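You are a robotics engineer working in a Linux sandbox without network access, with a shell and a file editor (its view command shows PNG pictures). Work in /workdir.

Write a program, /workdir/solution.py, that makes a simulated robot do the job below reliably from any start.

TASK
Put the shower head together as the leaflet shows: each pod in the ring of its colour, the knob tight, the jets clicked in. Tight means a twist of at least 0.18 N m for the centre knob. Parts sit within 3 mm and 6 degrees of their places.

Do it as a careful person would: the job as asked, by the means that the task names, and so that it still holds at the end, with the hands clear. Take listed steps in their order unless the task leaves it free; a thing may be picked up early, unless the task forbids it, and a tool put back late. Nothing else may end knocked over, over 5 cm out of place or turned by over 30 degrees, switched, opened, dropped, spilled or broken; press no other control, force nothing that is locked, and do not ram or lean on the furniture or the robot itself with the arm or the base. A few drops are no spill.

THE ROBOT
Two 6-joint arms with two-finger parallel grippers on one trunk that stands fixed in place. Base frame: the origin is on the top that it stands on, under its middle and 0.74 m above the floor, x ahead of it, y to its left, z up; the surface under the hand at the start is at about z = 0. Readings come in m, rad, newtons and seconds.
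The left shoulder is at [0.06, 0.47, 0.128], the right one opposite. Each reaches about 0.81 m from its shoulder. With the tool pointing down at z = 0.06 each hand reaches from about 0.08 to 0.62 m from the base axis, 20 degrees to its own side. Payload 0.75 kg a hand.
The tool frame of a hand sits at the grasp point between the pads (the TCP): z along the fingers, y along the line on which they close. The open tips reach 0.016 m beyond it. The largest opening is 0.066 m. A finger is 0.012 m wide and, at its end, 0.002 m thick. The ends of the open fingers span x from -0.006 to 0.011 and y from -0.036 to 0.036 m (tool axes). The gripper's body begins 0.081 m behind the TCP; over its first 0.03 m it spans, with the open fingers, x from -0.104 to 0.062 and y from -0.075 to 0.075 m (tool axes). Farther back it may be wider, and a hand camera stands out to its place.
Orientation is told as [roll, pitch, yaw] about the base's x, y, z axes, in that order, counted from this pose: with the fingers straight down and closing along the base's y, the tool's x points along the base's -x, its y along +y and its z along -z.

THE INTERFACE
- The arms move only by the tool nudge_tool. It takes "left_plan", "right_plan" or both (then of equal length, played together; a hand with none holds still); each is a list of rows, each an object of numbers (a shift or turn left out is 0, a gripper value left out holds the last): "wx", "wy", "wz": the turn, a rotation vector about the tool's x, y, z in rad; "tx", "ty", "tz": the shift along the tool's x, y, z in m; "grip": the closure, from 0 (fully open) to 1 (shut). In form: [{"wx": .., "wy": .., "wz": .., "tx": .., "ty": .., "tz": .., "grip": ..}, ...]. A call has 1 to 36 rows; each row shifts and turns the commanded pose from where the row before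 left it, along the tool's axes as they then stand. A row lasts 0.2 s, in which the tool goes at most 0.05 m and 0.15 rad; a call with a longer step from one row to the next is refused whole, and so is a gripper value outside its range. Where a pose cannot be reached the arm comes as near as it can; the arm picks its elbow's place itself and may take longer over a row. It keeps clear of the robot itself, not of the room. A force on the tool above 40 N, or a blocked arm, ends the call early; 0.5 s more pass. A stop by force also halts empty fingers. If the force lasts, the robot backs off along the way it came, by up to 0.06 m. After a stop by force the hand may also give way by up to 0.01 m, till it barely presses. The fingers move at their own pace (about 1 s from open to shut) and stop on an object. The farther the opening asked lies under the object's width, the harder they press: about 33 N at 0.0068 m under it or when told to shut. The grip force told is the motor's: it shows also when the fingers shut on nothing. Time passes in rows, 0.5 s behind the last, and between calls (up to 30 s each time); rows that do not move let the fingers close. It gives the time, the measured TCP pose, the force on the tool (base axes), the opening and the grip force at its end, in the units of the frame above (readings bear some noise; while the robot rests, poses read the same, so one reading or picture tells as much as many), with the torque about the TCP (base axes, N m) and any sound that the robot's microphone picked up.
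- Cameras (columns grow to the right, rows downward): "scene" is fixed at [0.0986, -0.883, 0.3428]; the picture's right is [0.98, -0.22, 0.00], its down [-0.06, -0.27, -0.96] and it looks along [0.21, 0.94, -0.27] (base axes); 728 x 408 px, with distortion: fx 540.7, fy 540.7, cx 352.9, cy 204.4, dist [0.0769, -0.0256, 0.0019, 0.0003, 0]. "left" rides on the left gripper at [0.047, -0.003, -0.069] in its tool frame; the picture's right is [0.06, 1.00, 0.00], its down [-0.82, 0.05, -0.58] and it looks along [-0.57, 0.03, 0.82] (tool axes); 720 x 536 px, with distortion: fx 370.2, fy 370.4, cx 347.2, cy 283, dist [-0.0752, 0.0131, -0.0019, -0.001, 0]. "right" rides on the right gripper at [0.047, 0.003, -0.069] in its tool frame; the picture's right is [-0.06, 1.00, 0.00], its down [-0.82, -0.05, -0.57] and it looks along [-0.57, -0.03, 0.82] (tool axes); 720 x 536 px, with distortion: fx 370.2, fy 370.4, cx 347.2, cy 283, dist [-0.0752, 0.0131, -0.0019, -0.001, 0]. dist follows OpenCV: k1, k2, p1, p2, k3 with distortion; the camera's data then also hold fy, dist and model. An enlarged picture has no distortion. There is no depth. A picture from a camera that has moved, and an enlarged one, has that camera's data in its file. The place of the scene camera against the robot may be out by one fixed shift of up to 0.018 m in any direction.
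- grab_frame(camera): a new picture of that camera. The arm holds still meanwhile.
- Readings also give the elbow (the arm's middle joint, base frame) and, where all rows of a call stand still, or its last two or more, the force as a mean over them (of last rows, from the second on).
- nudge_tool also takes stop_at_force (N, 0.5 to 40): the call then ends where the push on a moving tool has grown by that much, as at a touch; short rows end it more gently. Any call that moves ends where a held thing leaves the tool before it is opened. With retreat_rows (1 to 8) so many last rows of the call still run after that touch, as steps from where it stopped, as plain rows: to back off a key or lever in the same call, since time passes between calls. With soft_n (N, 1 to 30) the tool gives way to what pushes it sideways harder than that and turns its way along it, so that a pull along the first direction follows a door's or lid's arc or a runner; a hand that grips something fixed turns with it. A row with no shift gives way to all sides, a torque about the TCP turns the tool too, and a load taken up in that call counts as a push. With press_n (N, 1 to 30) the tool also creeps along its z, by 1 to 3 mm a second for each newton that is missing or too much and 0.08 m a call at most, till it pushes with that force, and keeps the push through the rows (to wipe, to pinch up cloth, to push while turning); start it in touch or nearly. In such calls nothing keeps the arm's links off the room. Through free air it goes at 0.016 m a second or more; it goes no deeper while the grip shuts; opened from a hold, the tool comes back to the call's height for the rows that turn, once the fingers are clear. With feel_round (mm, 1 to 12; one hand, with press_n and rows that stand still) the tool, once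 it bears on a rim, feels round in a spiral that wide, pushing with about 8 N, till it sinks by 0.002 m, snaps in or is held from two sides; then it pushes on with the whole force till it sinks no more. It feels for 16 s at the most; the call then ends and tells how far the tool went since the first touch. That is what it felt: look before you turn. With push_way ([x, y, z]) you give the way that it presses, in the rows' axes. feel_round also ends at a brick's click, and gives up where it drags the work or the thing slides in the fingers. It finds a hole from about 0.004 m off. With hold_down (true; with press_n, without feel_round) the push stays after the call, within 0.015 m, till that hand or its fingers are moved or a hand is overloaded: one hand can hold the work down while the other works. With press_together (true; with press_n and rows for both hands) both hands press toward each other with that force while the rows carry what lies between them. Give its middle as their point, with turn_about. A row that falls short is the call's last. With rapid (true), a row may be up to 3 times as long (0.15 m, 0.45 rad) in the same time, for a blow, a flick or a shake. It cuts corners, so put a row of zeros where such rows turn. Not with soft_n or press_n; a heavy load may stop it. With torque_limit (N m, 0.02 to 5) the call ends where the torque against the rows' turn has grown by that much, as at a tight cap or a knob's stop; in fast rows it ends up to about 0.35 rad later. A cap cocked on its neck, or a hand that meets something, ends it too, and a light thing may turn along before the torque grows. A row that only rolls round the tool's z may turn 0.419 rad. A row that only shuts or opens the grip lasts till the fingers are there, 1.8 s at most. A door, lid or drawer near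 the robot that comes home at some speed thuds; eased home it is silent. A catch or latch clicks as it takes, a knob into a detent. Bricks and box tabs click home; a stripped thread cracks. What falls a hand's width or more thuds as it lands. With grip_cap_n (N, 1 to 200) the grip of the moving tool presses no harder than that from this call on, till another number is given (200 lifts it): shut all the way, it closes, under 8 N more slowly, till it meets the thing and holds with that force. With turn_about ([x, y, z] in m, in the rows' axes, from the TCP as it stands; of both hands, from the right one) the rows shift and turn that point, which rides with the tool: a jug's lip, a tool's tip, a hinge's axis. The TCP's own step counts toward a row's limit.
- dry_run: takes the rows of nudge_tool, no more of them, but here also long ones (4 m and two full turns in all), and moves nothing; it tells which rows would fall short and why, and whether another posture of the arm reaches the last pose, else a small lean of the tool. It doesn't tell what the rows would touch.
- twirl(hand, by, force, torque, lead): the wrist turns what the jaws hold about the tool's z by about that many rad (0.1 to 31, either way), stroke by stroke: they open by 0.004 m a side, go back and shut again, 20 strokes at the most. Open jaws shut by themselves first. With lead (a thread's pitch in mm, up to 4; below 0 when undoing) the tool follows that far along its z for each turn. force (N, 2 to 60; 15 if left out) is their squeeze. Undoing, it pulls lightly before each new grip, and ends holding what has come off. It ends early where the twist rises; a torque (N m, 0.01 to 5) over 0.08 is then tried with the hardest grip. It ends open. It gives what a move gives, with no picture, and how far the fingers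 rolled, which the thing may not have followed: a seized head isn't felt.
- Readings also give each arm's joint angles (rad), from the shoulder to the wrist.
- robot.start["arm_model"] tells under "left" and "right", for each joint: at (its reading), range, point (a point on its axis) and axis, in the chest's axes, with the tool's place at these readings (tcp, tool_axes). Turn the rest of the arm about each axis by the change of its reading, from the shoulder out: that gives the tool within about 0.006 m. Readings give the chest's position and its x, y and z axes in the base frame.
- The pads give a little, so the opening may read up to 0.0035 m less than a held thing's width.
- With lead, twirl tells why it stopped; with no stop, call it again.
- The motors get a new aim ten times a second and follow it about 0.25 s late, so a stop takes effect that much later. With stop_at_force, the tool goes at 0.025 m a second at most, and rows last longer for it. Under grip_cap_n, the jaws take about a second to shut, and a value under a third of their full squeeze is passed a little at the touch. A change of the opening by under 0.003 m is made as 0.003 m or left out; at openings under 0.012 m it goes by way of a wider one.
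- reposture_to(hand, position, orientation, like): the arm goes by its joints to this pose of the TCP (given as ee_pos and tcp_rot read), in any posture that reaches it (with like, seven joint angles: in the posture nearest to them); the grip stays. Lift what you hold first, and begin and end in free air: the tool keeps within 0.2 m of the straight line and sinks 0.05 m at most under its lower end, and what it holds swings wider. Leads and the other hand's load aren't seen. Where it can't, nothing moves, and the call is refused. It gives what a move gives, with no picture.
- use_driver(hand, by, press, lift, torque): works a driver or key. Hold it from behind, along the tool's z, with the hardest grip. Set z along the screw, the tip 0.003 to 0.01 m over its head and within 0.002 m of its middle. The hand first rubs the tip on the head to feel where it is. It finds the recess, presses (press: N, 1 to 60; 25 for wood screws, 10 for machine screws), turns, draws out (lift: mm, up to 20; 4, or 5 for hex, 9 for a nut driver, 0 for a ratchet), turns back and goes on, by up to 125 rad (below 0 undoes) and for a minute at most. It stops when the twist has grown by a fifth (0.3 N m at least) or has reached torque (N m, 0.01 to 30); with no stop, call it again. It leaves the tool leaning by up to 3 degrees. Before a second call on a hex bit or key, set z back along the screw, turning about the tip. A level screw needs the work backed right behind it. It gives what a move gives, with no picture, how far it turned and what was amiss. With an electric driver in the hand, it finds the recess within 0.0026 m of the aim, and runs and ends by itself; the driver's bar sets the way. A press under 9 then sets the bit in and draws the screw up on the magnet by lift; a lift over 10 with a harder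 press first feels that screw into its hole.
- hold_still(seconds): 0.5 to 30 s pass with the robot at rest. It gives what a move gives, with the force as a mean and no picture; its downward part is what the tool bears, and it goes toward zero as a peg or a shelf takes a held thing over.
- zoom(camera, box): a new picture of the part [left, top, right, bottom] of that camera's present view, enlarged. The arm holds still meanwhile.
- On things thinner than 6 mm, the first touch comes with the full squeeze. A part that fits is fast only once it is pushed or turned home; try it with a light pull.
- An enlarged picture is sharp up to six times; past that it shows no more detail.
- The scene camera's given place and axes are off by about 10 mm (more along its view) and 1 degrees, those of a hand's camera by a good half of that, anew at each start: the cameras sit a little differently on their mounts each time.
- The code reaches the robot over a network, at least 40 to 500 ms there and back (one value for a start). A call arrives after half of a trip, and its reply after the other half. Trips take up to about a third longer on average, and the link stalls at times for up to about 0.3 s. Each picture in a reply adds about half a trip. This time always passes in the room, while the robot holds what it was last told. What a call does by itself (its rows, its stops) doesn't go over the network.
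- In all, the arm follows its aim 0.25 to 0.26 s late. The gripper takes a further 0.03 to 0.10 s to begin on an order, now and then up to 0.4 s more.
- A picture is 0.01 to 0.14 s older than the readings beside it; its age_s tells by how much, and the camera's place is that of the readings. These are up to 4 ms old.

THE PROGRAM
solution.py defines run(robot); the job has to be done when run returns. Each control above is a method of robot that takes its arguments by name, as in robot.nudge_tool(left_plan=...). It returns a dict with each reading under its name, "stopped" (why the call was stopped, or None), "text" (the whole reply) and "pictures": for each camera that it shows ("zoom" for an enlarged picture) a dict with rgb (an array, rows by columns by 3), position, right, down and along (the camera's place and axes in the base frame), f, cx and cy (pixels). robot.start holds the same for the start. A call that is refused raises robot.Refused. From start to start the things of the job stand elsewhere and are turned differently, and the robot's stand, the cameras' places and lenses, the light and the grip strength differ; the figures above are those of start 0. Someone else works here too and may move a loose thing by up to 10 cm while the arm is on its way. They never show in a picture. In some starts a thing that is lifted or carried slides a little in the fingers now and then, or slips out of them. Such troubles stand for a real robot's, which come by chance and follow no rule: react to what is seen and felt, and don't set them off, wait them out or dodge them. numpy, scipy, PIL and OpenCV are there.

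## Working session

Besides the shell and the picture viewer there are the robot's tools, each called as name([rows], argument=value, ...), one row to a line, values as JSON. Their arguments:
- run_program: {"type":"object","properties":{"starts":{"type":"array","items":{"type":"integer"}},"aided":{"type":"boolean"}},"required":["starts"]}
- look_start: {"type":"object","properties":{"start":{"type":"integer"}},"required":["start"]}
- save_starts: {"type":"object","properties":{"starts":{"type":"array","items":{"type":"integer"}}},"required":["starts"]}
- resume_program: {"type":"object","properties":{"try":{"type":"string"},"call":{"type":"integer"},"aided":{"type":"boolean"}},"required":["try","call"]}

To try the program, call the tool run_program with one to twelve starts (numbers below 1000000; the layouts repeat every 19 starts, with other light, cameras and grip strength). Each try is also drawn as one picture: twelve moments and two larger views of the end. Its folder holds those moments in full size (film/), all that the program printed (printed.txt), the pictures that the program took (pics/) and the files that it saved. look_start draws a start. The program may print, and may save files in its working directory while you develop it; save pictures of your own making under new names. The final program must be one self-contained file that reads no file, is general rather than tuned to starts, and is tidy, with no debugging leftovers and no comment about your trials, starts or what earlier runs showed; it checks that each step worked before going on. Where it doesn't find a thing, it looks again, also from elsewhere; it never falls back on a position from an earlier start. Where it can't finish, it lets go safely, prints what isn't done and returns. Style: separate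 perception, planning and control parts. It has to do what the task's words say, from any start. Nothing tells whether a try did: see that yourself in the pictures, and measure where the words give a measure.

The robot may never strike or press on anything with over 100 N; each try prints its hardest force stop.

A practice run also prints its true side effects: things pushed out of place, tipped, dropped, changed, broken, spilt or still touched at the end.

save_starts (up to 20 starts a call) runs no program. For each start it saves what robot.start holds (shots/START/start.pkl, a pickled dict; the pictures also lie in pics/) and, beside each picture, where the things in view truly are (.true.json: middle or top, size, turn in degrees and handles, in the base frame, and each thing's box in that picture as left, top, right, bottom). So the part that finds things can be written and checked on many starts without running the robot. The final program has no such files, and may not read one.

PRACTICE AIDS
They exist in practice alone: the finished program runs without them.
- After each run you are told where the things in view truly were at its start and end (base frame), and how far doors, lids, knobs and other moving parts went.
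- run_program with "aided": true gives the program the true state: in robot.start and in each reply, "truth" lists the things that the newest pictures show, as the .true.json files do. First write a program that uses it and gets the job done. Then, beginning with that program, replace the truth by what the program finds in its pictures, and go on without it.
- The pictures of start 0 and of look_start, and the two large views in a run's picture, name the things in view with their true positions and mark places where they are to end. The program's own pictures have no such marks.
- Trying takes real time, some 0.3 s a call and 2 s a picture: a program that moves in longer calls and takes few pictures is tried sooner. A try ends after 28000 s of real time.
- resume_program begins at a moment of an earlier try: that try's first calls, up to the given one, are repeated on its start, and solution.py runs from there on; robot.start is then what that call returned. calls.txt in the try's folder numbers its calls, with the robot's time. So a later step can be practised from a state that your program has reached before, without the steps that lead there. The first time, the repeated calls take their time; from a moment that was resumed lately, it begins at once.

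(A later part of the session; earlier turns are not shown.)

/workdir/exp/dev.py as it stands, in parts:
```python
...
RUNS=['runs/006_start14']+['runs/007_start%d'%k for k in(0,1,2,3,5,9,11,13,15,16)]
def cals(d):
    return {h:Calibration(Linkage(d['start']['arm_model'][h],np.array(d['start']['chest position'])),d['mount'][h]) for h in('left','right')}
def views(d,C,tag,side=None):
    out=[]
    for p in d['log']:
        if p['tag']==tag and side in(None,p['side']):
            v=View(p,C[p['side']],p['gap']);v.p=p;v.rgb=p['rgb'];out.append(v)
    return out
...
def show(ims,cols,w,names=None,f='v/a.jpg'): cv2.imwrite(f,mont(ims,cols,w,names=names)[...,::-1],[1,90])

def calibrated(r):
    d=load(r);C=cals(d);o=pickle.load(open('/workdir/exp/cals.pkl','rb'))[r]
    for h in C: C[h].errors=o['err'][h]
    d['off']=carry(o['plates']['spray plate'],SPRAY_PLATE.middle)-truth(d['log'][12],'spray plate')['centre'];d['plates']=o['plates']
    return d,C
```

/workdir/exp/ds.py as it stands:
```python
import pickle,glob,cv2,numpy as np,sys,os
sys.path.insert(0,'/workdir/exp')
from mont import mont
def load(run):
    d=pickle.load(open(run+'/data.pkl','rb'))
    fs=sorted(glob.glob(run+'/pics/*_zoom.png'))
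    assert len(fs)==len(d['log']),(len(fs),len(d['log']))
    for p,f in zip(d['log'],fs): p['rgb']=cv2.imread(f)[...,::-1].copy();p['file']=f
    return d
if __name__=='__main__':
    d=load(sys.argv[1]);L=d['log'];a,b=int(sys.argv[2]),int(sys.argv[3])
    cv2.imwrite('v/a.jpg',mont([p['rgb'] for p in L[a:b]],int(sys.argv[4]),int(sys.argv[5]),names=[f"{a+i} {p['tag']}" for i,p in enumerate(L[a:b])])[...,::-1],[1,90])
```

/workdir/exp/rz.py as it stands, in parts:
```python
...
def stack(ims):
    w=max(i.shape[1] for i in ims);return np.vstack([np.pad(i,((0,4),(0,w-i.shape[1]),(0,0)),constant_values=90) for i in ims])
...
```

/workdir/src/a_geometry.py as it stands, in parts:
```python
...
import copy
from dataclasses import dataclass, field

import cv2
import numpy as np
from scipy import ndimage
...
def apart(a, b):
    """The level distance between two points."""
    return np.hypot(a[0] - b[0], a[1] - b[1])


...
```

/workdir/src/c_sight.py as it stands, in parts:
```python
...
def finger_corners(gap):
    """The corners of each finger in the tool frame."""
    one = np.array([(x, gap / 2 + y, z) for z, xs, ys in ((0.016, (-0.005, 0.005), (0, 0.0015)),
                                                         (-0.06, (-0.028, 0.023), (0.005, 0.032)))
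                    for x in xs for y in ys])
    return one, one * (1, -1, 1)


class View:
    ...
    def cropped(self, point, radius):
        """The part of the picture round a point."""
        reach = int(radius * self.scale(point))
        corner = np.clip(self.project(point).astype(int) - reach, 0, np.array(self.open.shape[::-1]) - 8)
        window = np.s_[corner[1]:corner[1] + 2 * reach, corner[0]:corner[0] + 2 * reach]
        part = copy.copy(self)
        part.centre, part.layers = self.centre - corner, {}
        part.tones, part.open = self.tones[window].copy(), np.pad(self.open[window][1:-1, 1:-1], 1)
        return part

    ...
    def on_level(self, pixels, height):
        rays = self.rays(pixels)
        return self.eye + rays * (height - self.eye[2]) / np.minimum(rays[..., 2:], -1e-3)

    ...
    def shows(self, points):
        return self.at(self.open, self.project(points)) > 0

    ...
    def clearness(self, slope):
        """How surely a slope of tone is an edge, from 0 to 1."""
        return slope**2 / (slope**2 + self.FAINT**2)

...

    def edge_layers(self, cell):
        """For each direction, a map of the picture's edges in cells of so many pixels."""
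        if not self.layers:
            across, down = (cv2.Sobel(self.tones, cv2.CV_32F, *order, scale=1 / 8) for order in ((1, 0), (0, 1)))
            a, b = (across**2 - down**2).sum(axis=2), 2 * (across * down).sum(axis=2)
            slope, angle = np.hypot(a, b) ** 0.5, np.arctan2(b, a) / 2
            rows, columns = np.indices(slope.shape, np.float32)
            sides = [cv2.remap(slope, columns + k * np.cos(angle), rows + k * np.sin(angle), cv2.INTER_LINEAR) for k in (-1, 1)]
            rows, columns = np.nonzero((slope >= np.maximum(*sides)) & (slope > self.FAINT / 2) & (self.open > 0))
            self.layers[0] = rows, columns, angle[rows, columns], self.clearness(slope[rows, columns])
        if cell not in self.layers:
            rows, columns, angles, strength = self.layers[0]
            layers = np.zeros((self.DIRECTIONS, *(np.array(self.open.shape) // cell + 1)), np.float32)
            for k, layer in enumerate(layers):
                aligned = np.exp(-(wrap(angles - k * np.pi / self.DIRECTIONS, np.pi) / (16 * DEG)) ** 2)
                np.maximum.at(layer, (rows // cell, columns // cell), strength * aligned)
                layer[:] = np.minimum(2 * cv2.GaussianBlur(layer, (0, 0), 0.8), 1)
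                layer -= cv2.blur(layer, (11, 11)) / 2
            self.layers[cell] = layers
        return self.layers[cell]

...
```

```bash
cd /workdir && cat src/d_calib.py src/e_search.py
```

```text
# =============================================================================
# Perception: calibrating the arms on the two plates
# =============================================================================

BOARD_TOP = 12 * MM


def fit_plate_alone(shape, view, near, doubt):
    """A plate's pose as one view has it, however far that view's own pose may be out."""
    ray = unit(near - view.eye)
    shifts = shift_grid(doubt, 1.5 * MM) @ axes_along(ray).T
    guesses = [best_shifts([body_at(shape, near + ray * depth, axes) for axes in attitudes((0, 12))], [view], shifts, 1.5 * MM)[0]
               for depth in np.arange(-0.03, 0.031, 0.006)]
    fits = [finish_fit(guess, [view]) for guess in sorted(guesses, key=lambda body: -body.score)[:4]]
    return max(fits, key=lambda body: body.score)


def in_accord(sightings):
    """The largest group of sightings that show a plate in much the same pose."""
    def alike(a, b):
        return apart(a.middle, b.middle) < 0.035 and a.frame[:3, 0] @ b.frame[:3, 0] > np.cos(14 * DEG)

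    clear = [(view, body) for view, body in sightings if body.score > 0.55]
    return max(([pair for pair in clear if alike(pair[1], body)] for _, body in clear), key=len, default=[])


def adjust(sightings, level=()):
    """Fit the arms' errors and the plates' poses to (view, plate as that view has it) pairs.

    Plates in `level` are taken to lie flat.  Returns the plates and each sighting's misfit.
    """
    calibrations = list(dict.fromkeys(view.calibration for view, _ in sightings))
    guesses = {body.shape: body for _, body in reversed(sightings)}
    matches = [match(body, view, 0.25 * MM) for view, body in sightings]

    def apply(values):
        for k, calibration in enumerate(calibrations):
            calibration.errors = values[12 * k:12 * k + 12]
        for view, _ in sightings:
            view.update()
        changes = values[12 * len(calibrations):].reshape(-1, 6)
        return {shape: body.moved(change) for (shape, body), change in zip(guesses.items(), changes)}

    def view_misses(plates):
        return [found.misses(plates[body.shape].frame) / MM / np.sqrt(found.worth.sum())
                for found, (_, body) in zip(matches, sightings)]

    def misses(values):
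        plates = apply(values)
        doubts = [0.01 * calibration.errors / Calibration.SPREAD for calibration in calibrations]
        for shape in level:
            height = plates[shape].frame[2, 3]
            doubts.append(0.01 * np.r_[plates[shape].axis[:2] / (0.1 * DEG), min(height, height - BOARD_TOP, key=abs) / MM])
        return np.concatenate(view_misses(plates) + doubts)

    start = np.concatenate([calibration.errors for calibration in calibrations] + [np.zeros(6 * len(guesses))])
    plates = apply(least_squares(misses, start, x_scale=0.01, max_nfev=30).x)
    return plates, np.array([np.linalg.norm(miss) * MM for miss in view_misses(plates)])


# =============================================================================
# Perception: telling the parts apart, and searching the table for them
# =============================================================================

WORK_AREA = np.array([(0.10, -0.54), (0.56, 0.40)])
ANY_TILT = (0, 30, 60, 90, 120, 150, 180)


@dataclass(frozen=True)
class Kind:
    """A sort of part.  `hue` is its redness and yellowness; `shade` is 1 for white and -1 for black."""

    name: str
    shape: Shape
    hue: tuple
    hue_range: float
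    shade: int = 0
    tilts: tuple = ANY_TILT

    def hue_likeness(self, tones):
        return np.exp(-(np.linalg.norm(tones[..., 1:] - self.hue, axis=-1) / self.hue_range) ** 4)

    def likeness(self, tones, background):
        """How much tones look like this kind, standing out from their background."""
        difference = tones - background
        likeness = self.hue_likeness(tones) * np.minimum(np.linalg.norm(difference, axis=-1) / 0.25, 1)
        return likeness * np.clip(1 + (self.shade * difference[..., 0] - 0.05) / 0.15 * abs(self.shade), 0, 1)


GREY = (0.04, 0.03)
BODY = Kind("shower head body", BOWL, GREY, 0.2, tilts=(0,))
FLOW_LIMITER = Kind("flow limiter", LIMITER, (-0.42, 0.2), 0.27)
MINERAL_POD = Kind("white pod", POD, GREY, 0.17, shade=1)
CARBON_POD = Kind("black pod", POD, GREY, 0.17, shade=-1)
CLAY_POD = Kind("brown pod", POD, (0.52, 0.46), 0.24)
CHANNEL = Kind("channel plate", CHANNEL_PLATE, (-0.5, -0.62), 0.4, tilts=(0, 12))
MASSAGE_ROTOR = Kind("rotor", ROTOR, (0.56, 0.8), 0.32, tilts=(0, 15, 30))
SPRAY = Kind("spray plate", SPRAY_PLATE, GREY, 0.17, shade=1, tilts=(0, 12))
CENTRE_KNOB = Kind("centre knob", KNOB, GREY, 0.2)
JET_NOZZLE = Kind("jet", JET, (-0.68, -0.25), 0.33)


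def background_of(view, radius):
    """The tones that the picture would have without things of this radius."""
    height, width = view.open.shape
    shrink = max(radius * view.focal / view.eye[2] / 3, 1)
    small = cv2.resize(view.tones, None, fx=1 / shrink, fy=1 / shrink, interpolation=cv2.INTER_AREA)
    hidden = cv2.resize(view.open, small.shape[1::-1], interpolation=cv2.INTER_NEAREST) == 0
    small[hidden] = np.median(small[~hidden], axis=0)
    offset = np.array([-3, 1.5, 1.5], np.float32)
    coded = cv2.medianBlur(np.clip((small + offset) * 80, 0, 255).astype(np.uint8), 19)
    return cv2.resize(coded.astype(np.float32) / 80 - offset, (width, height))


def likely_places(kind, views, count, taken=lambda points: False):
    """Where on the table the views show patches of this kind's colour and size, the likeliest first."""
    radius = kind.shape.radius
    cell = min(radius / 4, 4 * MM)
    xs, ys = (np.arange(low, high, cell) for low, high in WORK_AREA.T)
    points = np.stack(np.meshgrid(xs, ys, [kind.shape.height / 2 + BOARD_TOP * 0.7]), axis=-1)[:, :, 0]
    free = ~np.broadcast_to(taken(points), points.shape[:2])
    total, weight = np.zeros((2, *free.shape))
    for view in views:
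        pixels = view.project(points).astype(np.float32)
        seen = cv2.remap(view.open, pixels, None, cv2.INTER_NEAREST) * free * -view.rays(pixels)[..., 2] ** 3
        likeness = kind.likeness(view.tones, background_of(view, radius)).astype(np.float32)
        likeness = cv2.remap(likeness, pixels, None, cv2.INTER_LINEAR) * seen
        total += ndimage.gaussian_filter(likeness, 0.5 * radius / cell) - ndimage.gaussian_filter(likeness, 1.5 * radius / cell)
        weight += ndimage.gaussian_filter(seen, 0.5 * radius / cell)
    score = total / (weight + 0.5)
    peaks = (score == ndimage.maximum_filter(score, int(2 * radius / cell) + 1)) & (score > 0.05)
    return points[peaks][np.argsort(-score[peaks])[:count]]


def colour_match(kind, body, views):
    """How much the picture within a fitted body looks like this kind, from 0 to 1."""
    shape = body.shape
    inside = carry(body.frame, np.vstack([np.c_[circle(radius * 0.85, 8), np.full(8, height)] for radius, height in shape.walls[::2]]))
    around = body.middle + np.c_[circle(shape.radius * 2.2, 16), np.zeros(16)]
    shares = []
    for view in views:
        if view.shows(inside).any() and view.shows(around).any():
            tones = view.at(view.tones, view.project(inside[view.shows(inside)]))
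            background = np.median(view.at(view.tones, view.project(around[view.shows(around)])), axis=0)
            shares.append(kind.likeness(tones, background).mean())
    return np.mean(shares) if shares else 0.0


def candidates(kind, views, count, taken):
    """Rough fits at the likely places, the most convincing first."""
    fits = []
    reach = max(kind.shape.radius * 0.6, 12 * MM)
    for place in likely_places(kind, views, count, taken):
        showing = sorted((view for view in views if view.shows(place[None])[0]), key=lambda view: -view.scale(place))
        near = [view.cropped(place, 2.5 * kind.shape.radius + reach) for view in showing[:3]]
        if near:
            body = fit_anyhow(kind.shape, near, place, reach, kind.tilts)
            body.parts = body.score, colour_match(kind, body, near)
            body.score *= np.sqrt(colour_match(kind, body, near))
            fits.append(body)
    return sorted(fits, key=lambda body: -body.score)
```

```bash
cd /workdir && cat exp/dev.py exp/e4.py exp/t2.py exp/t9.py
```

```text
import sys,glob,time,pickle,os
sys.path.insert(0,'/workdir/exp')
for _f in sorted(glob.glob('/workdir/src/[a-z]_*.py')): exec(compile(open(_f).read(),_f,'exec'))
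from ds import load,mont
np.set_printoptions(precision=2,suppress=True,linewidth=200)
RUNS=['runs/006_start14']+['runs/007_start%d'%k for k in(0,1,2,3,5,9,11,13,15,16)]
def cals(d):
    return {h:Calibration(Linkage(d['start']['arm_model'][h],np.array(d['start']['chest position'])),d['mount'][h]) for h in('left','right')}
def views(d,C,tag,side=None):
    out=[]
    for p in d['log']:
        if p['tag']==tag and side in(None,p['side']):
            v=View(p,C[p['side']],p['gap']);v.p=p;v.rgb=p['rgb'];out.append(v)
    return out
def truth(p,name,near=None):
    t=[t for t in p['truth'] if t['name']==name]
    if not t: return None
    return t[0] if near is None else min(t,key=lambda t:apart(t['centre'],near))
def draw(view,bodies,k=1,mask=True,**which):
    im=cv2.resize(view.rgb,None,fx=k,fy=k,interpolation=cv2.INTER_CUBIC)
    if mask:
        c,_=cv2.findContours(cv2.resize(view.open,None,fx=k,fy=k,interpolation=0),cv2.RETR_LIST,cv2.CHAIN_APPROX_SIMPLE);cv2.drawContours(im,c,-1,(255,0,255),1)
    for b in bodies:
        m=match(b,view,0.3*MM,**which)
        for (u,v),w in zip((view.project(carry(b.frame,m.points))+.5)*k-.5,m.worth):
            cv2.circle(im,(int(u*16),int(v*16)),20,(0,255,0) if w>0.4 else (255,0,0),-1,cv2.LINE_AA,4)
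    return im
def show(ims,cols,w,names=None,f='v/a.jpg'): cv2.imwrite(f,mont(ims,cols,w,names=names)[...,::-1],[1,90])

def calibrated(r):
    d=load(r);C=cals(d);o=pickle.load(open('/workdir/exp/cals.pkl','rb'))[r]
    for h in C: C[h].errors=o['err'][h]
    d['off']=carry(o['plates']['spray plate'],SPRAY_PLATE.middle)-truth(d['log'][12],'spray plate')['centre'];d['plates']=o['plates']
    return d,C
import pickle
class XA:
    def __init__(s,robot,side,log):
        s.robot=robot;s.side=side;s.r=robot.start;s.log=log
        s.link=Linkage(robot.start['arm_model'][side],np.array(robot.start['chest position']))
        s.cmd=s.reading();p=robot.start['pictures'][side];s.lens=p
        s.mount=inverse(s.reading())@pose(p['position'],np.array([p['right'],p['down'],p['along']]).T)
    def reading(s): return pose(s.r[s.side+'_ee_pos'],Rotation.from_euler('xyz',s.r[s.side+'_tcp_rot']).as_matrix()@FINGERS_DOWN)
    def go(s,T):
        a,b=s.link.joints(s.cmd),s.link.joints(T)
        n=int(max(np.linalg.norm(T[:3,3]-s.cmd[:3,3])/0.035,np.abs(b-a).sum()/0.14))+1
        rows=[];p0=s.cmd[:3,3].copy()
        for k in range(1,n+1):
            N=s.link.forward(a+(b-a)*k/n);N[2,3]=max(N[2,3],p0[2]+(T[2,3]-p0[2])*k/n)
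            D=inverse(s.cmd)@N;s.cmd=N
            rows.append(dict(zip(['tx','ty','tz','wx','wy','wz'],map(float,np.r_[D[:3,3],turn_vector(D[:3,:3])]))))
        rows+=[{'tx':0}]*2
        for i in range(0,len(rows),36):
            s.r=s.robot.nudge_tool(**{s.side+'_plan':rows[i:i+36]})
            if s.r['stopped'] or 'reach' in s.r['text']: print('!!',s.side,s.r['stopped'],[l for l in s.r['text'].split('\n') if 'reach' in l])
    def snap(s,tag,P=None,size=None):
        box=[0,0,720,536]
        if P is not None:
            X=carry(inverse(s.reading()@s.mount),P);uv=X[:2]/X[2]*370+[347,283];h=max(45,size/2/X[2]*370);w=h*4/3
            uv=np.clip(uv,[w,h],[720-w,536-h]);box=[int(v) for v in(uv[0]-w,uv[1]-h,uv[0]+w,uv[1]+h)]
        r=s.robot.zoom(camera=s.side,box=box);p=dict(r['pictures']['zoom']);p.pop('rgb')
        p.update(tag=tag,side=s.side,n=s.robot._n,truth=r['truth'],reading=s.reading(),gap=s.r[s.side+'_finger_gap']);s.log.append(p)
        for t in r['truth']:
            if t['name']!='jet nozzle': KNOWN[t['name']]=t
        return p
    def views(s,P,dists,leans):
        out=[]
        for d in dists:
            for lean in leans:
                for a in np.arange(-150,151,15)*DEG:
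                    R=tool_axes(s.link.bearing(P)+a,lean)
                    T=pose(P-R@(s.mount[:3,3]+unit(np.array([-0.27,0,1]))*d),R)
                    q=s.link.joints(T);C=carry(T,CLOUD)
                    if s.link.allows(q) and q[2]>0.3 and C[:,2].min()>0.07 and (C[:,0]-0.5-0.45*C[:,2]).max()<0 and np.hypot(C[:,0],abs(C[:,1])-0.47).min()>0.14: out.append((T,q))
        return out
CLOUD=np.array([[0,.036,.016],[0,-.036,.016],[-.104,.03,-.09],[-.104,-.03,-.09],[.057,0,-.065],[.03,.075,-.08],[.03,-.075,-.08],[-.03,.075,-.08],[-.03,-.075,-.08]])
KNOWN={}
def spread(c,n):
    ch=[min(c,key=lambda v:abs(v[1][5]))]
    while len(ch)<n: ch.append(max(c,key=lambda v:min(np.linalg.norm((v[1]-w[1])*[2,2,1,2,1,.6]) for w in ch)))
    return sorted(ch,key=lambda v:v[1][5])
def run(robot):
    log=[];A={h:XA(robot,h,log) for h in('left','right')}
    park=lambda h:pose([0.3,0.42 if h=='left' else -0.42,0.2],tool_axes(0))
    A['left'].go(park('left'))
    jets=[]
    for h,sg in(('right',-1),('left',1)):
        a=A[h]
        for y in(0.36,0.13):
            for x,lean in((0.22,-0.1),(0.29,0.0),(0.33,0.3))[::1 if y>0.2 else -1]:
                a.go(pose([x,sg*y,0.2],tool_axes(0,lean)));p=a.snap('survey')
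                for t in p['truth']:
                    if t['name']=='jet nozzle' and all(apart(t['centre'],j['centre'])>0.01 for j in jets): jets.append(t)
        a.go(park(h))
    for h,plate in(('right','spray plate'),('left','channel plate')):
        a=A[h];P=np.array(KNOWN[plate]['centre'])
        for T,q in spread(a.views(P,[0.17,0.23],[-0.3,0,0.3]),8): a.go(T);a.snap(plate,P,0.135)
        if h=='right':
            P=np.array(KNOWN['shower head body']['centre'])+[0.061,0,0]
            for T,q in spread(a.views(P,[0.16,0.2],[-0.2,0,0.2,0.4]),5): a.go(T);a.snap('bowl',P,0.135)
        else:
            a.go(pose([0.27,0.08,0.2],tool_axes(-1.2,0.5)));a.snap('tie',np.array(KNOWN['spray plate']['centre']),0.16)
        for t in [KNOWN[k] for k in('clay bead pod','mineral bead pod','carbon bead pod','flow limiter','massage rotor','centre knob') if k in KNOWN]+jets:
            P=np.array(KNOWN.get(t['name'],t)['centre'])
            if (P[1]>0)!=(h=='left'): continue
            c=a.views(P,[0.17],[0.05,0.25,0.45]);q0=a.link.joints(a.cmd)
            if not c: print('no view',t['name']);continue
            v1=min(c,key=lambda v:np.linalg.norm(v[1]-q0)+3*(1+v[0][2,2]))
            ray=lambda T:unit(carry(T,a.mount[:3,3])-P)
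            v2=min(c,key=lambda v:np.linalg.norm(v[1]-v1[1])+3*(1+v[0][2,2])+30*max(0,35*DEG-np.arccos(min(1,ray(v[0])@ray(v1[0])))))
            for T,q in(v1,v2): a.go(T);a.snap(t['name'],P,0.085 if 'rotor' in t['name'] else 0.07)['aim']=P
        a.go(park(h))
    pickle.dump(dict(log=log,start={k:v for k,v in robot.start.items() if k!='pictures'},mount={h:A[h].mount for h in A}),open('data.pkl','wb'))
from dev import *
out={}
for r in RUNS:
    t0=time.time();d=load(r);C=cals(d);S=[];print(r)
    for tag,Sh in(('spray plate',SPRAY_PLATE),('channel plate',CHANNEL_PLATE)):
        s=[(v,fit_plate_alone(Sh,v,np.array(truth(v.p,tag)['centre']),0.04)) for v in views(d,C,tag)]
        s=in_accord(s);P,m=adjust(s);b=P[Sh];t=truth(s[0][0].p,tag)
        print('  ',np.array([b.score for v,b in s]),'mis',m*1000,'tilt %.2f/%d'%(tilt(b.frame)/DEG,t['tilt']),(b.middle-t['centre'])*1000)
        S+=[(v,b) for v,_ in s]
        if Sh is SPRAY_PLATE: sp=b
    v=views(d,C,'tie')[0];b=fit_plate_alone(SPRAY_PLATE,v,sp.middle,0.05);S.append((v,b))
    P,m=adjust(S,level=[SPRAY_PLATE]);print('   tie %.2f'%b.score,m[-1]*1000,m.max()*1000,[( (P[Sh].middle-truth(v.p,tag)['centre'])*1000,round(tilt(P[Sh].frame)/DEG,2)) for (v,_),tag,Sh in((S[0],'spray plate',SPRAY_PLATE),(S[-2],'channel plate',CHANNEL_PLATE))],'%.0fs'%(time.time()-t0))
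    out[r]=dict(err={h:C[h].errors for h in C},plates={'spray plate':P[SPRAY_PLATE].frame,'channel plate':P[CHANNEL_PLATE].frame})
    for h in C: print('   ',h,C[h].errors/np.r_[[DEG]*6,[MM]*3,[DEG]*3])
pickle.dump(out,open('exp/cals.pkl','wb'))
from dev import *
K={'shower head body':BODY,'spray plate':SPRAY,'channel plate':CHANNEL,'clay bead pod':CLAY_POD,'mineral bead pod':MINERAL_POD,'carbon bead pod':CARBON_POD,'flow limiter':FLOW_LIMITER,'jet nozzle':JET_NOZZLE,'centre knob':CENTRE_KNOB,'massage rotor':MASSAGE_ROTOR}
for r in RUNS:
    d,C=calibrated(r);S=views(d,C,'survey');T=[t for v in S for t in v.p['truth']];line=r[9:];t0=time.time()
    for name,kind in K.items():
        tt=[np.array(t['centre'])+([.061,0,0] if kind is BODY else 0) for t in T if t['name']==name]
        P=likely_places(kind,S,10)
        line+=' %s:'%name[:4]+''.join('X' if min(apart(p,t+d['off']) for t in tt)<max(0.016,kind.shape.radius*.6) else '.' for p in P)
    print(line,'%.0fs'%(time.time()-t0))
```

View /workdir/start0/pics/000_scene.png

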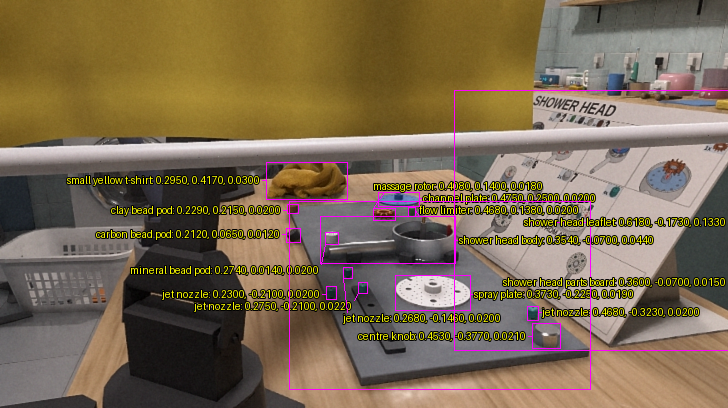

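```bash
cd /workdir && cat exp/ds.py exp/mont.py; cat > exp/t12.py <<'E'
from dev import *
r=RUNS[int(sys.argv[1])]
d,C=calibrated(r);S=views(d,C,'survey')
show([v.rgb for v in S],4,480,f='v/a.jpg')
print(r);print(d['log'][0]['truth'][:2])
E
python exp/t12.py 1; cat shots/0/pics/000_scene.true.json | head -c 2500
```

```text
import pickle,glob,cv2,numpy as np,sys,os
sys.path.insert(0,'/workdir/exp')
from mont import mont
def load(run):
    d=pickle.load(open(run+'/data.pkl','rb'))
    fs=sorted(glob.glob(run+'/pics/*_zoom.png'))
    assert len(fs)==len(d['log']),(len(fs),len(d['log']))
    for p,f in zip(d['log'],fs): p['rgb']=cv2.imread(f)[...,::-1].copy();p['file']=f
    return d
if __name__=='__main__':
    d=load(sys.argv[1]);L=d['log'];a,b=int(sys.argv[2]),int(sys.argv[3])
    cv2.imwrite('v/a.jpg',mont([p['rgb'] for p in L[a:b]],int(sys.argv[4]),int(sys.argv[5]),names=[f"{a+i} {p['tag']}" for i,p in enumerate(L[a:b])])[...,::-1],[1,90])
import pickle,sys,cv2,numpy as np
def mont(ims,cols,w=480,rot=True,names=None):
    out=[]
    for k,i in enumerate(ims):
        i=cv2.resize(i,(w,w*3//4),interpolation=cv2.INTER_AREA)
        if rot: i=cv2.rotate(i,cv2.ROTATE_180)
        i=np.ascontiguousarray(i)
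        if names: cv2.putText(i,str(names[k]),(4,16),0,0.5,(255,255,0),1)
        out.append(i)
    while len(out)%cols: out.append(np.zeros_like(out[0]))
    return np.vstack([np.hstack(out[i:i+cols]) for i in range(0,len(out),cols)])
if __name__=='__main__':
    d=pickle.load(open(sys.argv[1]+'/data.pkl','rb'))['pics']
    cols,w=int(sys.argv[2]),int(sys.argv[3])
    n=sys.argv[4:] or list(d)
    cv2.imwrite('v/a.jpg',mont([d[k]['rgb'] for k in n],cols,w,names=n)[...,::-1],[1,92])
runs/007_start0
[{'name': 'clay bead pod', 'centre': [0.229, 0.215, 0.02], 'size': [0.022, 0.022, 0.016], 'yaw': -23.0, 'tilt': 0, 'foot_top_z': [0.012, 0.028]}, {'name': 'mineral bead pod', 'centre': [0.274, 0.014, 0.02], 'size': [0.022, 0.022, 0.016], 'yaw': 134.0, 'tilt': 0, 'foot_top_z': [0.012, 0.028]}]
{"time_s": 0.0, "things": [{"name": "clay bead pod", "centre": [0.229, 0.215, 0.02], "size": [0.022, 0.022, 0.016], "yaw": -23.0, "tilt": 0, "foot_top_z": [0.012, 0.028], "box": [287, 204, 298, 213]}, {"name": "mineral bead pod", "centre": [0.274, 0.014, 0.02], "size": [0.022, 0.022, 0.016], "yaw": 134.0, "tilt": 0, "foot_top_z": [0.012, 0.028], "box": [325, 232, 338, 244]}, {"name": "carbon bead pod", "centre": [0.212, 0.065, 0.012], "size": [0.022, 0.022, 0.016], "yaw": 143.0, "tilt": 32, "foot_top_z": [-0.003, 0.027], "box": [286, 228, 300, 242]}, {"name": "flow limiter", "centre": [0.468, 0.138, 0.02], "size": [0.014, 0.014, 0.016], "yaw": 24.0, "tilt": 0, "foot_top_z": [0.012, 0.028], "box": [408, 207, 415, 216]}, {"name": "channel plate", "centre": [0.475, 0.25, 0.02], "size": [0.094, 0.094, 0.016], "yaw": -6.0, "tilt": 0, "foot_top_z": [0.012, 0.028], "box": [378, 192, 419, 206]}, {"name": "massage rotor", "centre": [0.408, 0.14, 0.018], "size": [0.046, 0.046, 0.011], "yaw": 179.0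, "tilt": 0, "foot_top_z": [0.012, 0.023], "box": [373, 208, 395, 220]}, {"name": "spray plate", "centre": [0.373, -0.225, 0.019], "size": [0.104, 0.104, 0.014], "yaw": 25.0, "tilt": 0, "foot_top_z": [0.012, 0.026], "box": [395, 275, 470, 310]}, {"name": "jet nozzle", "centre": [0.275, -0.21, 0.022], "size": [0.013, 0.013, 0.015], "yaw": -90.0, "tilt": 0, "foot_top_z": [0.014, 0.029], "box": [358, 282, 367, 293]}, {"name": "jet nozzle", "centre": [0.268, -0.146, 0.02], "size": [0.013, 0.013, 0.015], "yaw": -169.0, "tilt": 0, "foot_top_z": [0.012, 0.027], "box": [343, 267, 352, 278]}, {"name": "jet nozzle", "centre": [0.23, -0.21, 0.02], "size": [0.013, 0.013, 0.015], "yaw": 62.0, "tilt": 0, "foot_top_z": [0.012, 0.027], "box": [326, 286, 336, 299]}, {"name": "jet nozzle", "centre": [0.468, -0.323, 0.02], "size": [0.013, 0.013, 0.015], "yaw": -142.0, "tilt": 0, "foot_top_z": [0.012, 0.027], "box": [527, 306, 538, 320]}, {"name": "centre knob", "centre": [0.453, -0.377, 0.021], "size": [0.03, 0.03, 0.017], "yaw": -150.0, "tilt": 0, "foot_top_z": [0.012, 0.029], "box": [532, 323, 560, 348]}, {"name": "shower head body", "centre": [0.354, -0.07, 0.044], "size": [0.104, 0.227, 0.064], "yaw": -90.0, "tilt": 0, "foot_top_z": [0.012, 0.076], "box": [320, 216, 455, 263]}, {"name": "shower head parts board", "centre": [0.36, -0.07, 0.015], "size": [0.66, 0.27, 0.03], "yaw": -90.0, "tilt": 0, "foot_top_z": [0.0, 0.03], "box": [289, 201, 590, 389]}, {"name": "shower head leaflet", "cen
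```

View /workdir/v/a.jpg

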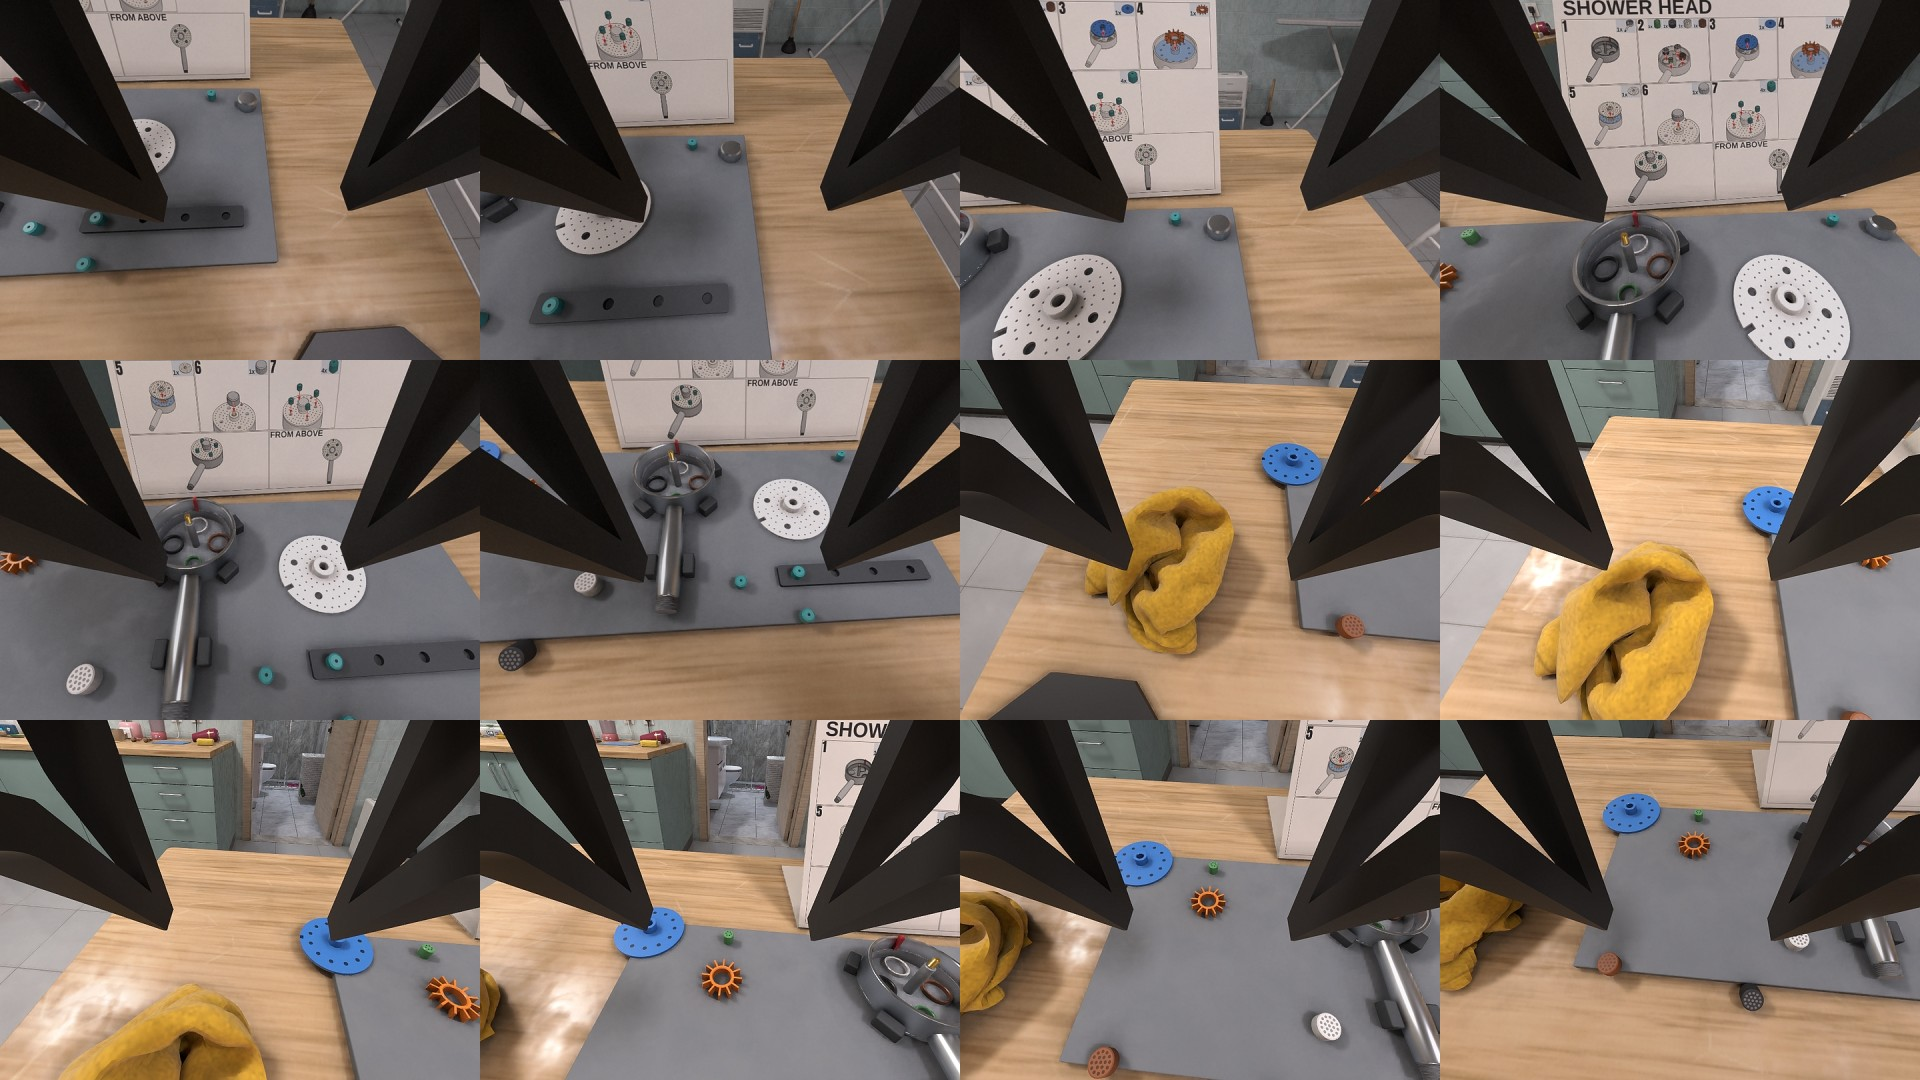

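```bash
cd /workdir && python - <<'E'
import re
s=open('src/c_sight.py').read()
s=s.replace("((0.016, (-0.005, 0.005), (0, 0.0015)),\n                                                         (-0.06, (-0.028, 0.023), (0.005, 0.032)))","((0.016, (-0.0023, 0.0083), (0, 0.0015)),\n                                                         (-0.06, (-0.025, 0.0265), (0.005, 0.030)))")
old=s[s.index("    def edge_layers(self, cell):"):s.index("        if cell not in self.layers:")]
new='''    @cached_property
    def edge_pixels(self):
        """The pixels on edges, as rows, columns, directions across the edge, and clearness."""
        across, down = (cv2.Sobel(self.tones, cv2.CV_32F, *order, scale=1 / 8) for order in ((1, 0), (0, 1)))
        a, b = (across**2 - down**2).sum(axis=2), 2 * (across * down).sum(axis=2)
        slope, angle = np.hypot(a, b) ** 0.5, np.arctan2(b, a) / 2
        rows, columns = np.indices(slope.shape, np.float32)
        sides = [cv2.remap(slope, columns + k * np.cos(angle), rows + k * np.sin(angle), cv2.INTER_LINEAR) for k in (-1, 1)]
        rows, columns = np.nonzero((slope >= np.maximum(*sides)) & (slope > self.FAINT / 2) & (self.open > 0))
        return rows, columns, angle[rows, columns], self.clearness(slope[rows, columns])

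    def edge_layers(self, cell):
        """For each direction, a map of the picture's edges in cells of so many pixels."""
'''
s=s.replace(old,new).replace("rows, columns, angles, strength = self.layers[0]","rows, columns, angles, strength = self.edge_pixels")
s=s.replace("""        part = copy.copy(self)
""","""        part = copy.copy(self)
        vars(part).pop("edge_pixels", None)
""")
open('src/c_sight.py','w').write(s)
s=open('src/a_geometry.py').read()
s=s.replace("from dataclasses import dataclass, field\n","from dataclasses import dataclass, field\nfrom functools import cached_property\nfrom itertools import permutations, product\n")
open('src/a_geometry.py','w').write(s)
E
grep -n "finger_corners" -A4 src/c_sight.py | head -8
cat > exp/t13.py <<'E'
from dev import *
def circle_votes(view, radius, height, xs, ys):
    rows, columns, angles, strength = view.edge_pixels
    pixels = np.c_[columns, rows].astype(float)
    points = view.on_level(pixels, height)[:, :2]
    along = view.on_level(pixels + np.c_[-np.sin(angles), np.cos(angles)], height)[:, :2] - points
    lengths = np.linalg.norm(along, axis=1)
    normals = along[:, ::-1] * (1, -1) / (lengths[:, None] + 1e-9)
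    cell = xs[1] - xs[0]
    total = 0
    sectors = 8
    for k in range(sectors):
        ways = np.vstack([normals, -normals]); P = np.vstack([points, points]); W = np.tile(np.minimum(lengths, cell) * strength, 2)
        ch = np.floor((np.arctan2(ways[:, 1], ways[:, 0]) / (2 * np.pi) + .5) * sectors) % sectors == k
        c = P[ch] + radius * ways[ch]
        H = np.histogram2d(c[:, 1], c[:, 0], [np.r_[ys, ys[-1] + cell] - cell / 2, np.r_[xs, xs[-1] + cell] - cell / 2], weights=W[ch])[0]
        sig = SIG * radius / cell
        H = ndimage.gaussian_filter(H, sig) * 2 * np.pi * sig**2 / (2 * np.pi * radius / sectors)
        total = total + np.minimum(H, 1) / sectors
    return total
for r in RUNS:
    d,C=calibrated(r);line=r[9:]
    for name,rad,hs,SIG,cal in(('shower head body',.05,[.051],0.08,0),('shower head body',.05,[.051],0.08,1),('centre knob',.0135,[.028,.016],0.12,1)):
        S=views(d,C if cal else cals(d),'survey');T=[t for v in S for t in v.p['truth']];t0=time.time()
        cell=min(rad/8,.004);xs,ys=(np.arange(lo,hi,cell) for lo,hi in WORK_AREA.T)
        pts=np.stack(np.meshgrid(xs,ys,[0.02]),axis=-1)[:,:,0]
        tot=0;w=0
        for v in S:
            V=np.max([circle_votes(v,rad,h,xs,ys) for h in hs],axis=0)
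            tot=tot+ndimage.maximum_filter(V**3,3 if cal else 7);w=w+v.shows(pts.reshape(-1,3)).reshape(pts.shape[:2])
        sc=tot/(ndimage.gaussian_filter(w*1.,rad/cell)+1)
        sc=ndimage.gaussian_filter(sc,1)
        pk=(sc==ndimage.maximum_filter(sc,int(2*rad/cell)+1));o=np.argsort(-sc[pk])[:8];P=pts[pk][o]
        tt=[np.array(t['centre'])+([.061,0,0] if rad>.03 else 0) for t in T if t['name']==name]
        line+=' %s:'%name[:4]+''.join('X' if min(apart(p,t+d['off']) for t in tt)<max(0.016,rad*.6) else '.' for p in P)+str(sc[pk][o][:3])+'%.1fs'%(time.time()-t0)
    print(line)
print(C['right'].linkage.upper,C['right'].linkage.fore,C['right'].linkage.hand)
E
python exp/t13.py
```

```text
36:def finger_corners(gap):
37-    """The corners of each finger in the tool frame."""
38-    one = np.array([(x, gap / 2 + y, z) for z, xs, ys in ((0.016, (-0.0023, 0.0083), (0, 0.0015)),
39-                                                         (-0.06, (-0.025, 0.0265), (0.005, 0.030)))
40-                    for x in xs for y in ys])
--
60:        for corners in finger_corners(gap):
61-            hull = cv2.convexHull(self.project(carry(self.tool, corners)).astype(np.int32))
start14 show:X.......[0.28 0.08 0.04]0.7s show:X.......[0.29 0.1  0.02]0.7s cent:...X....[0.15 0.14 0.13]1.5s
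start0 show:X.......[0.26 0.14 0.02]0.7s show:X.......[0.28 0.06 0.02]0.7s cent:...X....[0.17 0.16 0.15]1.5s
start1 show:.X......[0.19 0.16 0.02]0.6s show:X.......[0.18 0.12 0.02]0.7s cent:..X.....[0.13 0.11 0.09]1.3s
start2 show:.X......[0.15 0.14 0.02]0.7s show:X.......[0.16 0.06 0.02]0.7s cent:..X.....[0.11 0.1  0.1 ]1.6s
start3 show:X.......[0.17 0.16 0.01]0.8s show:X.......[0.19 0.08 0.01]0.7s cent:X.......[0.16 0.12 0.08]1.5s
start5 show:X.......[0.15 0.14 0.03]0.8s show:X.......[0.15 0.07 0.02]0.8s cent:...X....[0.1  0.1  0.09]1.7s
start9 show:X.......[0.14 0.05 0.02]0.8s show:X.......[0.25 0.07 0.02]0.8s cent:X.......[0.15 0.13 0.1 ]1.6s
start11 show:X.......[0.18 0.15 0.03]0.8s show:X.......[0.19 0.11 0.03]0.8s cent:......X.[0.14 0.11 0.1 ]1.6s
start13 show:........[0.19 0.05 0.02]0.8s show:X.......[0.24 0.06 0.02]0.8s cent:...X....[0.12 0.11 0.11]1.6s
start15 show:X.......[0.21 0.11 0.02]0.6s show:X.......[0.23 0.04 0.02]0.7s cent:X.......[0.14 0.13 0.11]1.3s
start16 show:.X......[0.21 0.19 0.02]0.7s show:X.......[0.2  0.11 0.02]0.7s cent:......X.[0.15 0.13 0.12]1.4s
0.30584759276476253 0.30004496329716984 0.19981363817317374
```

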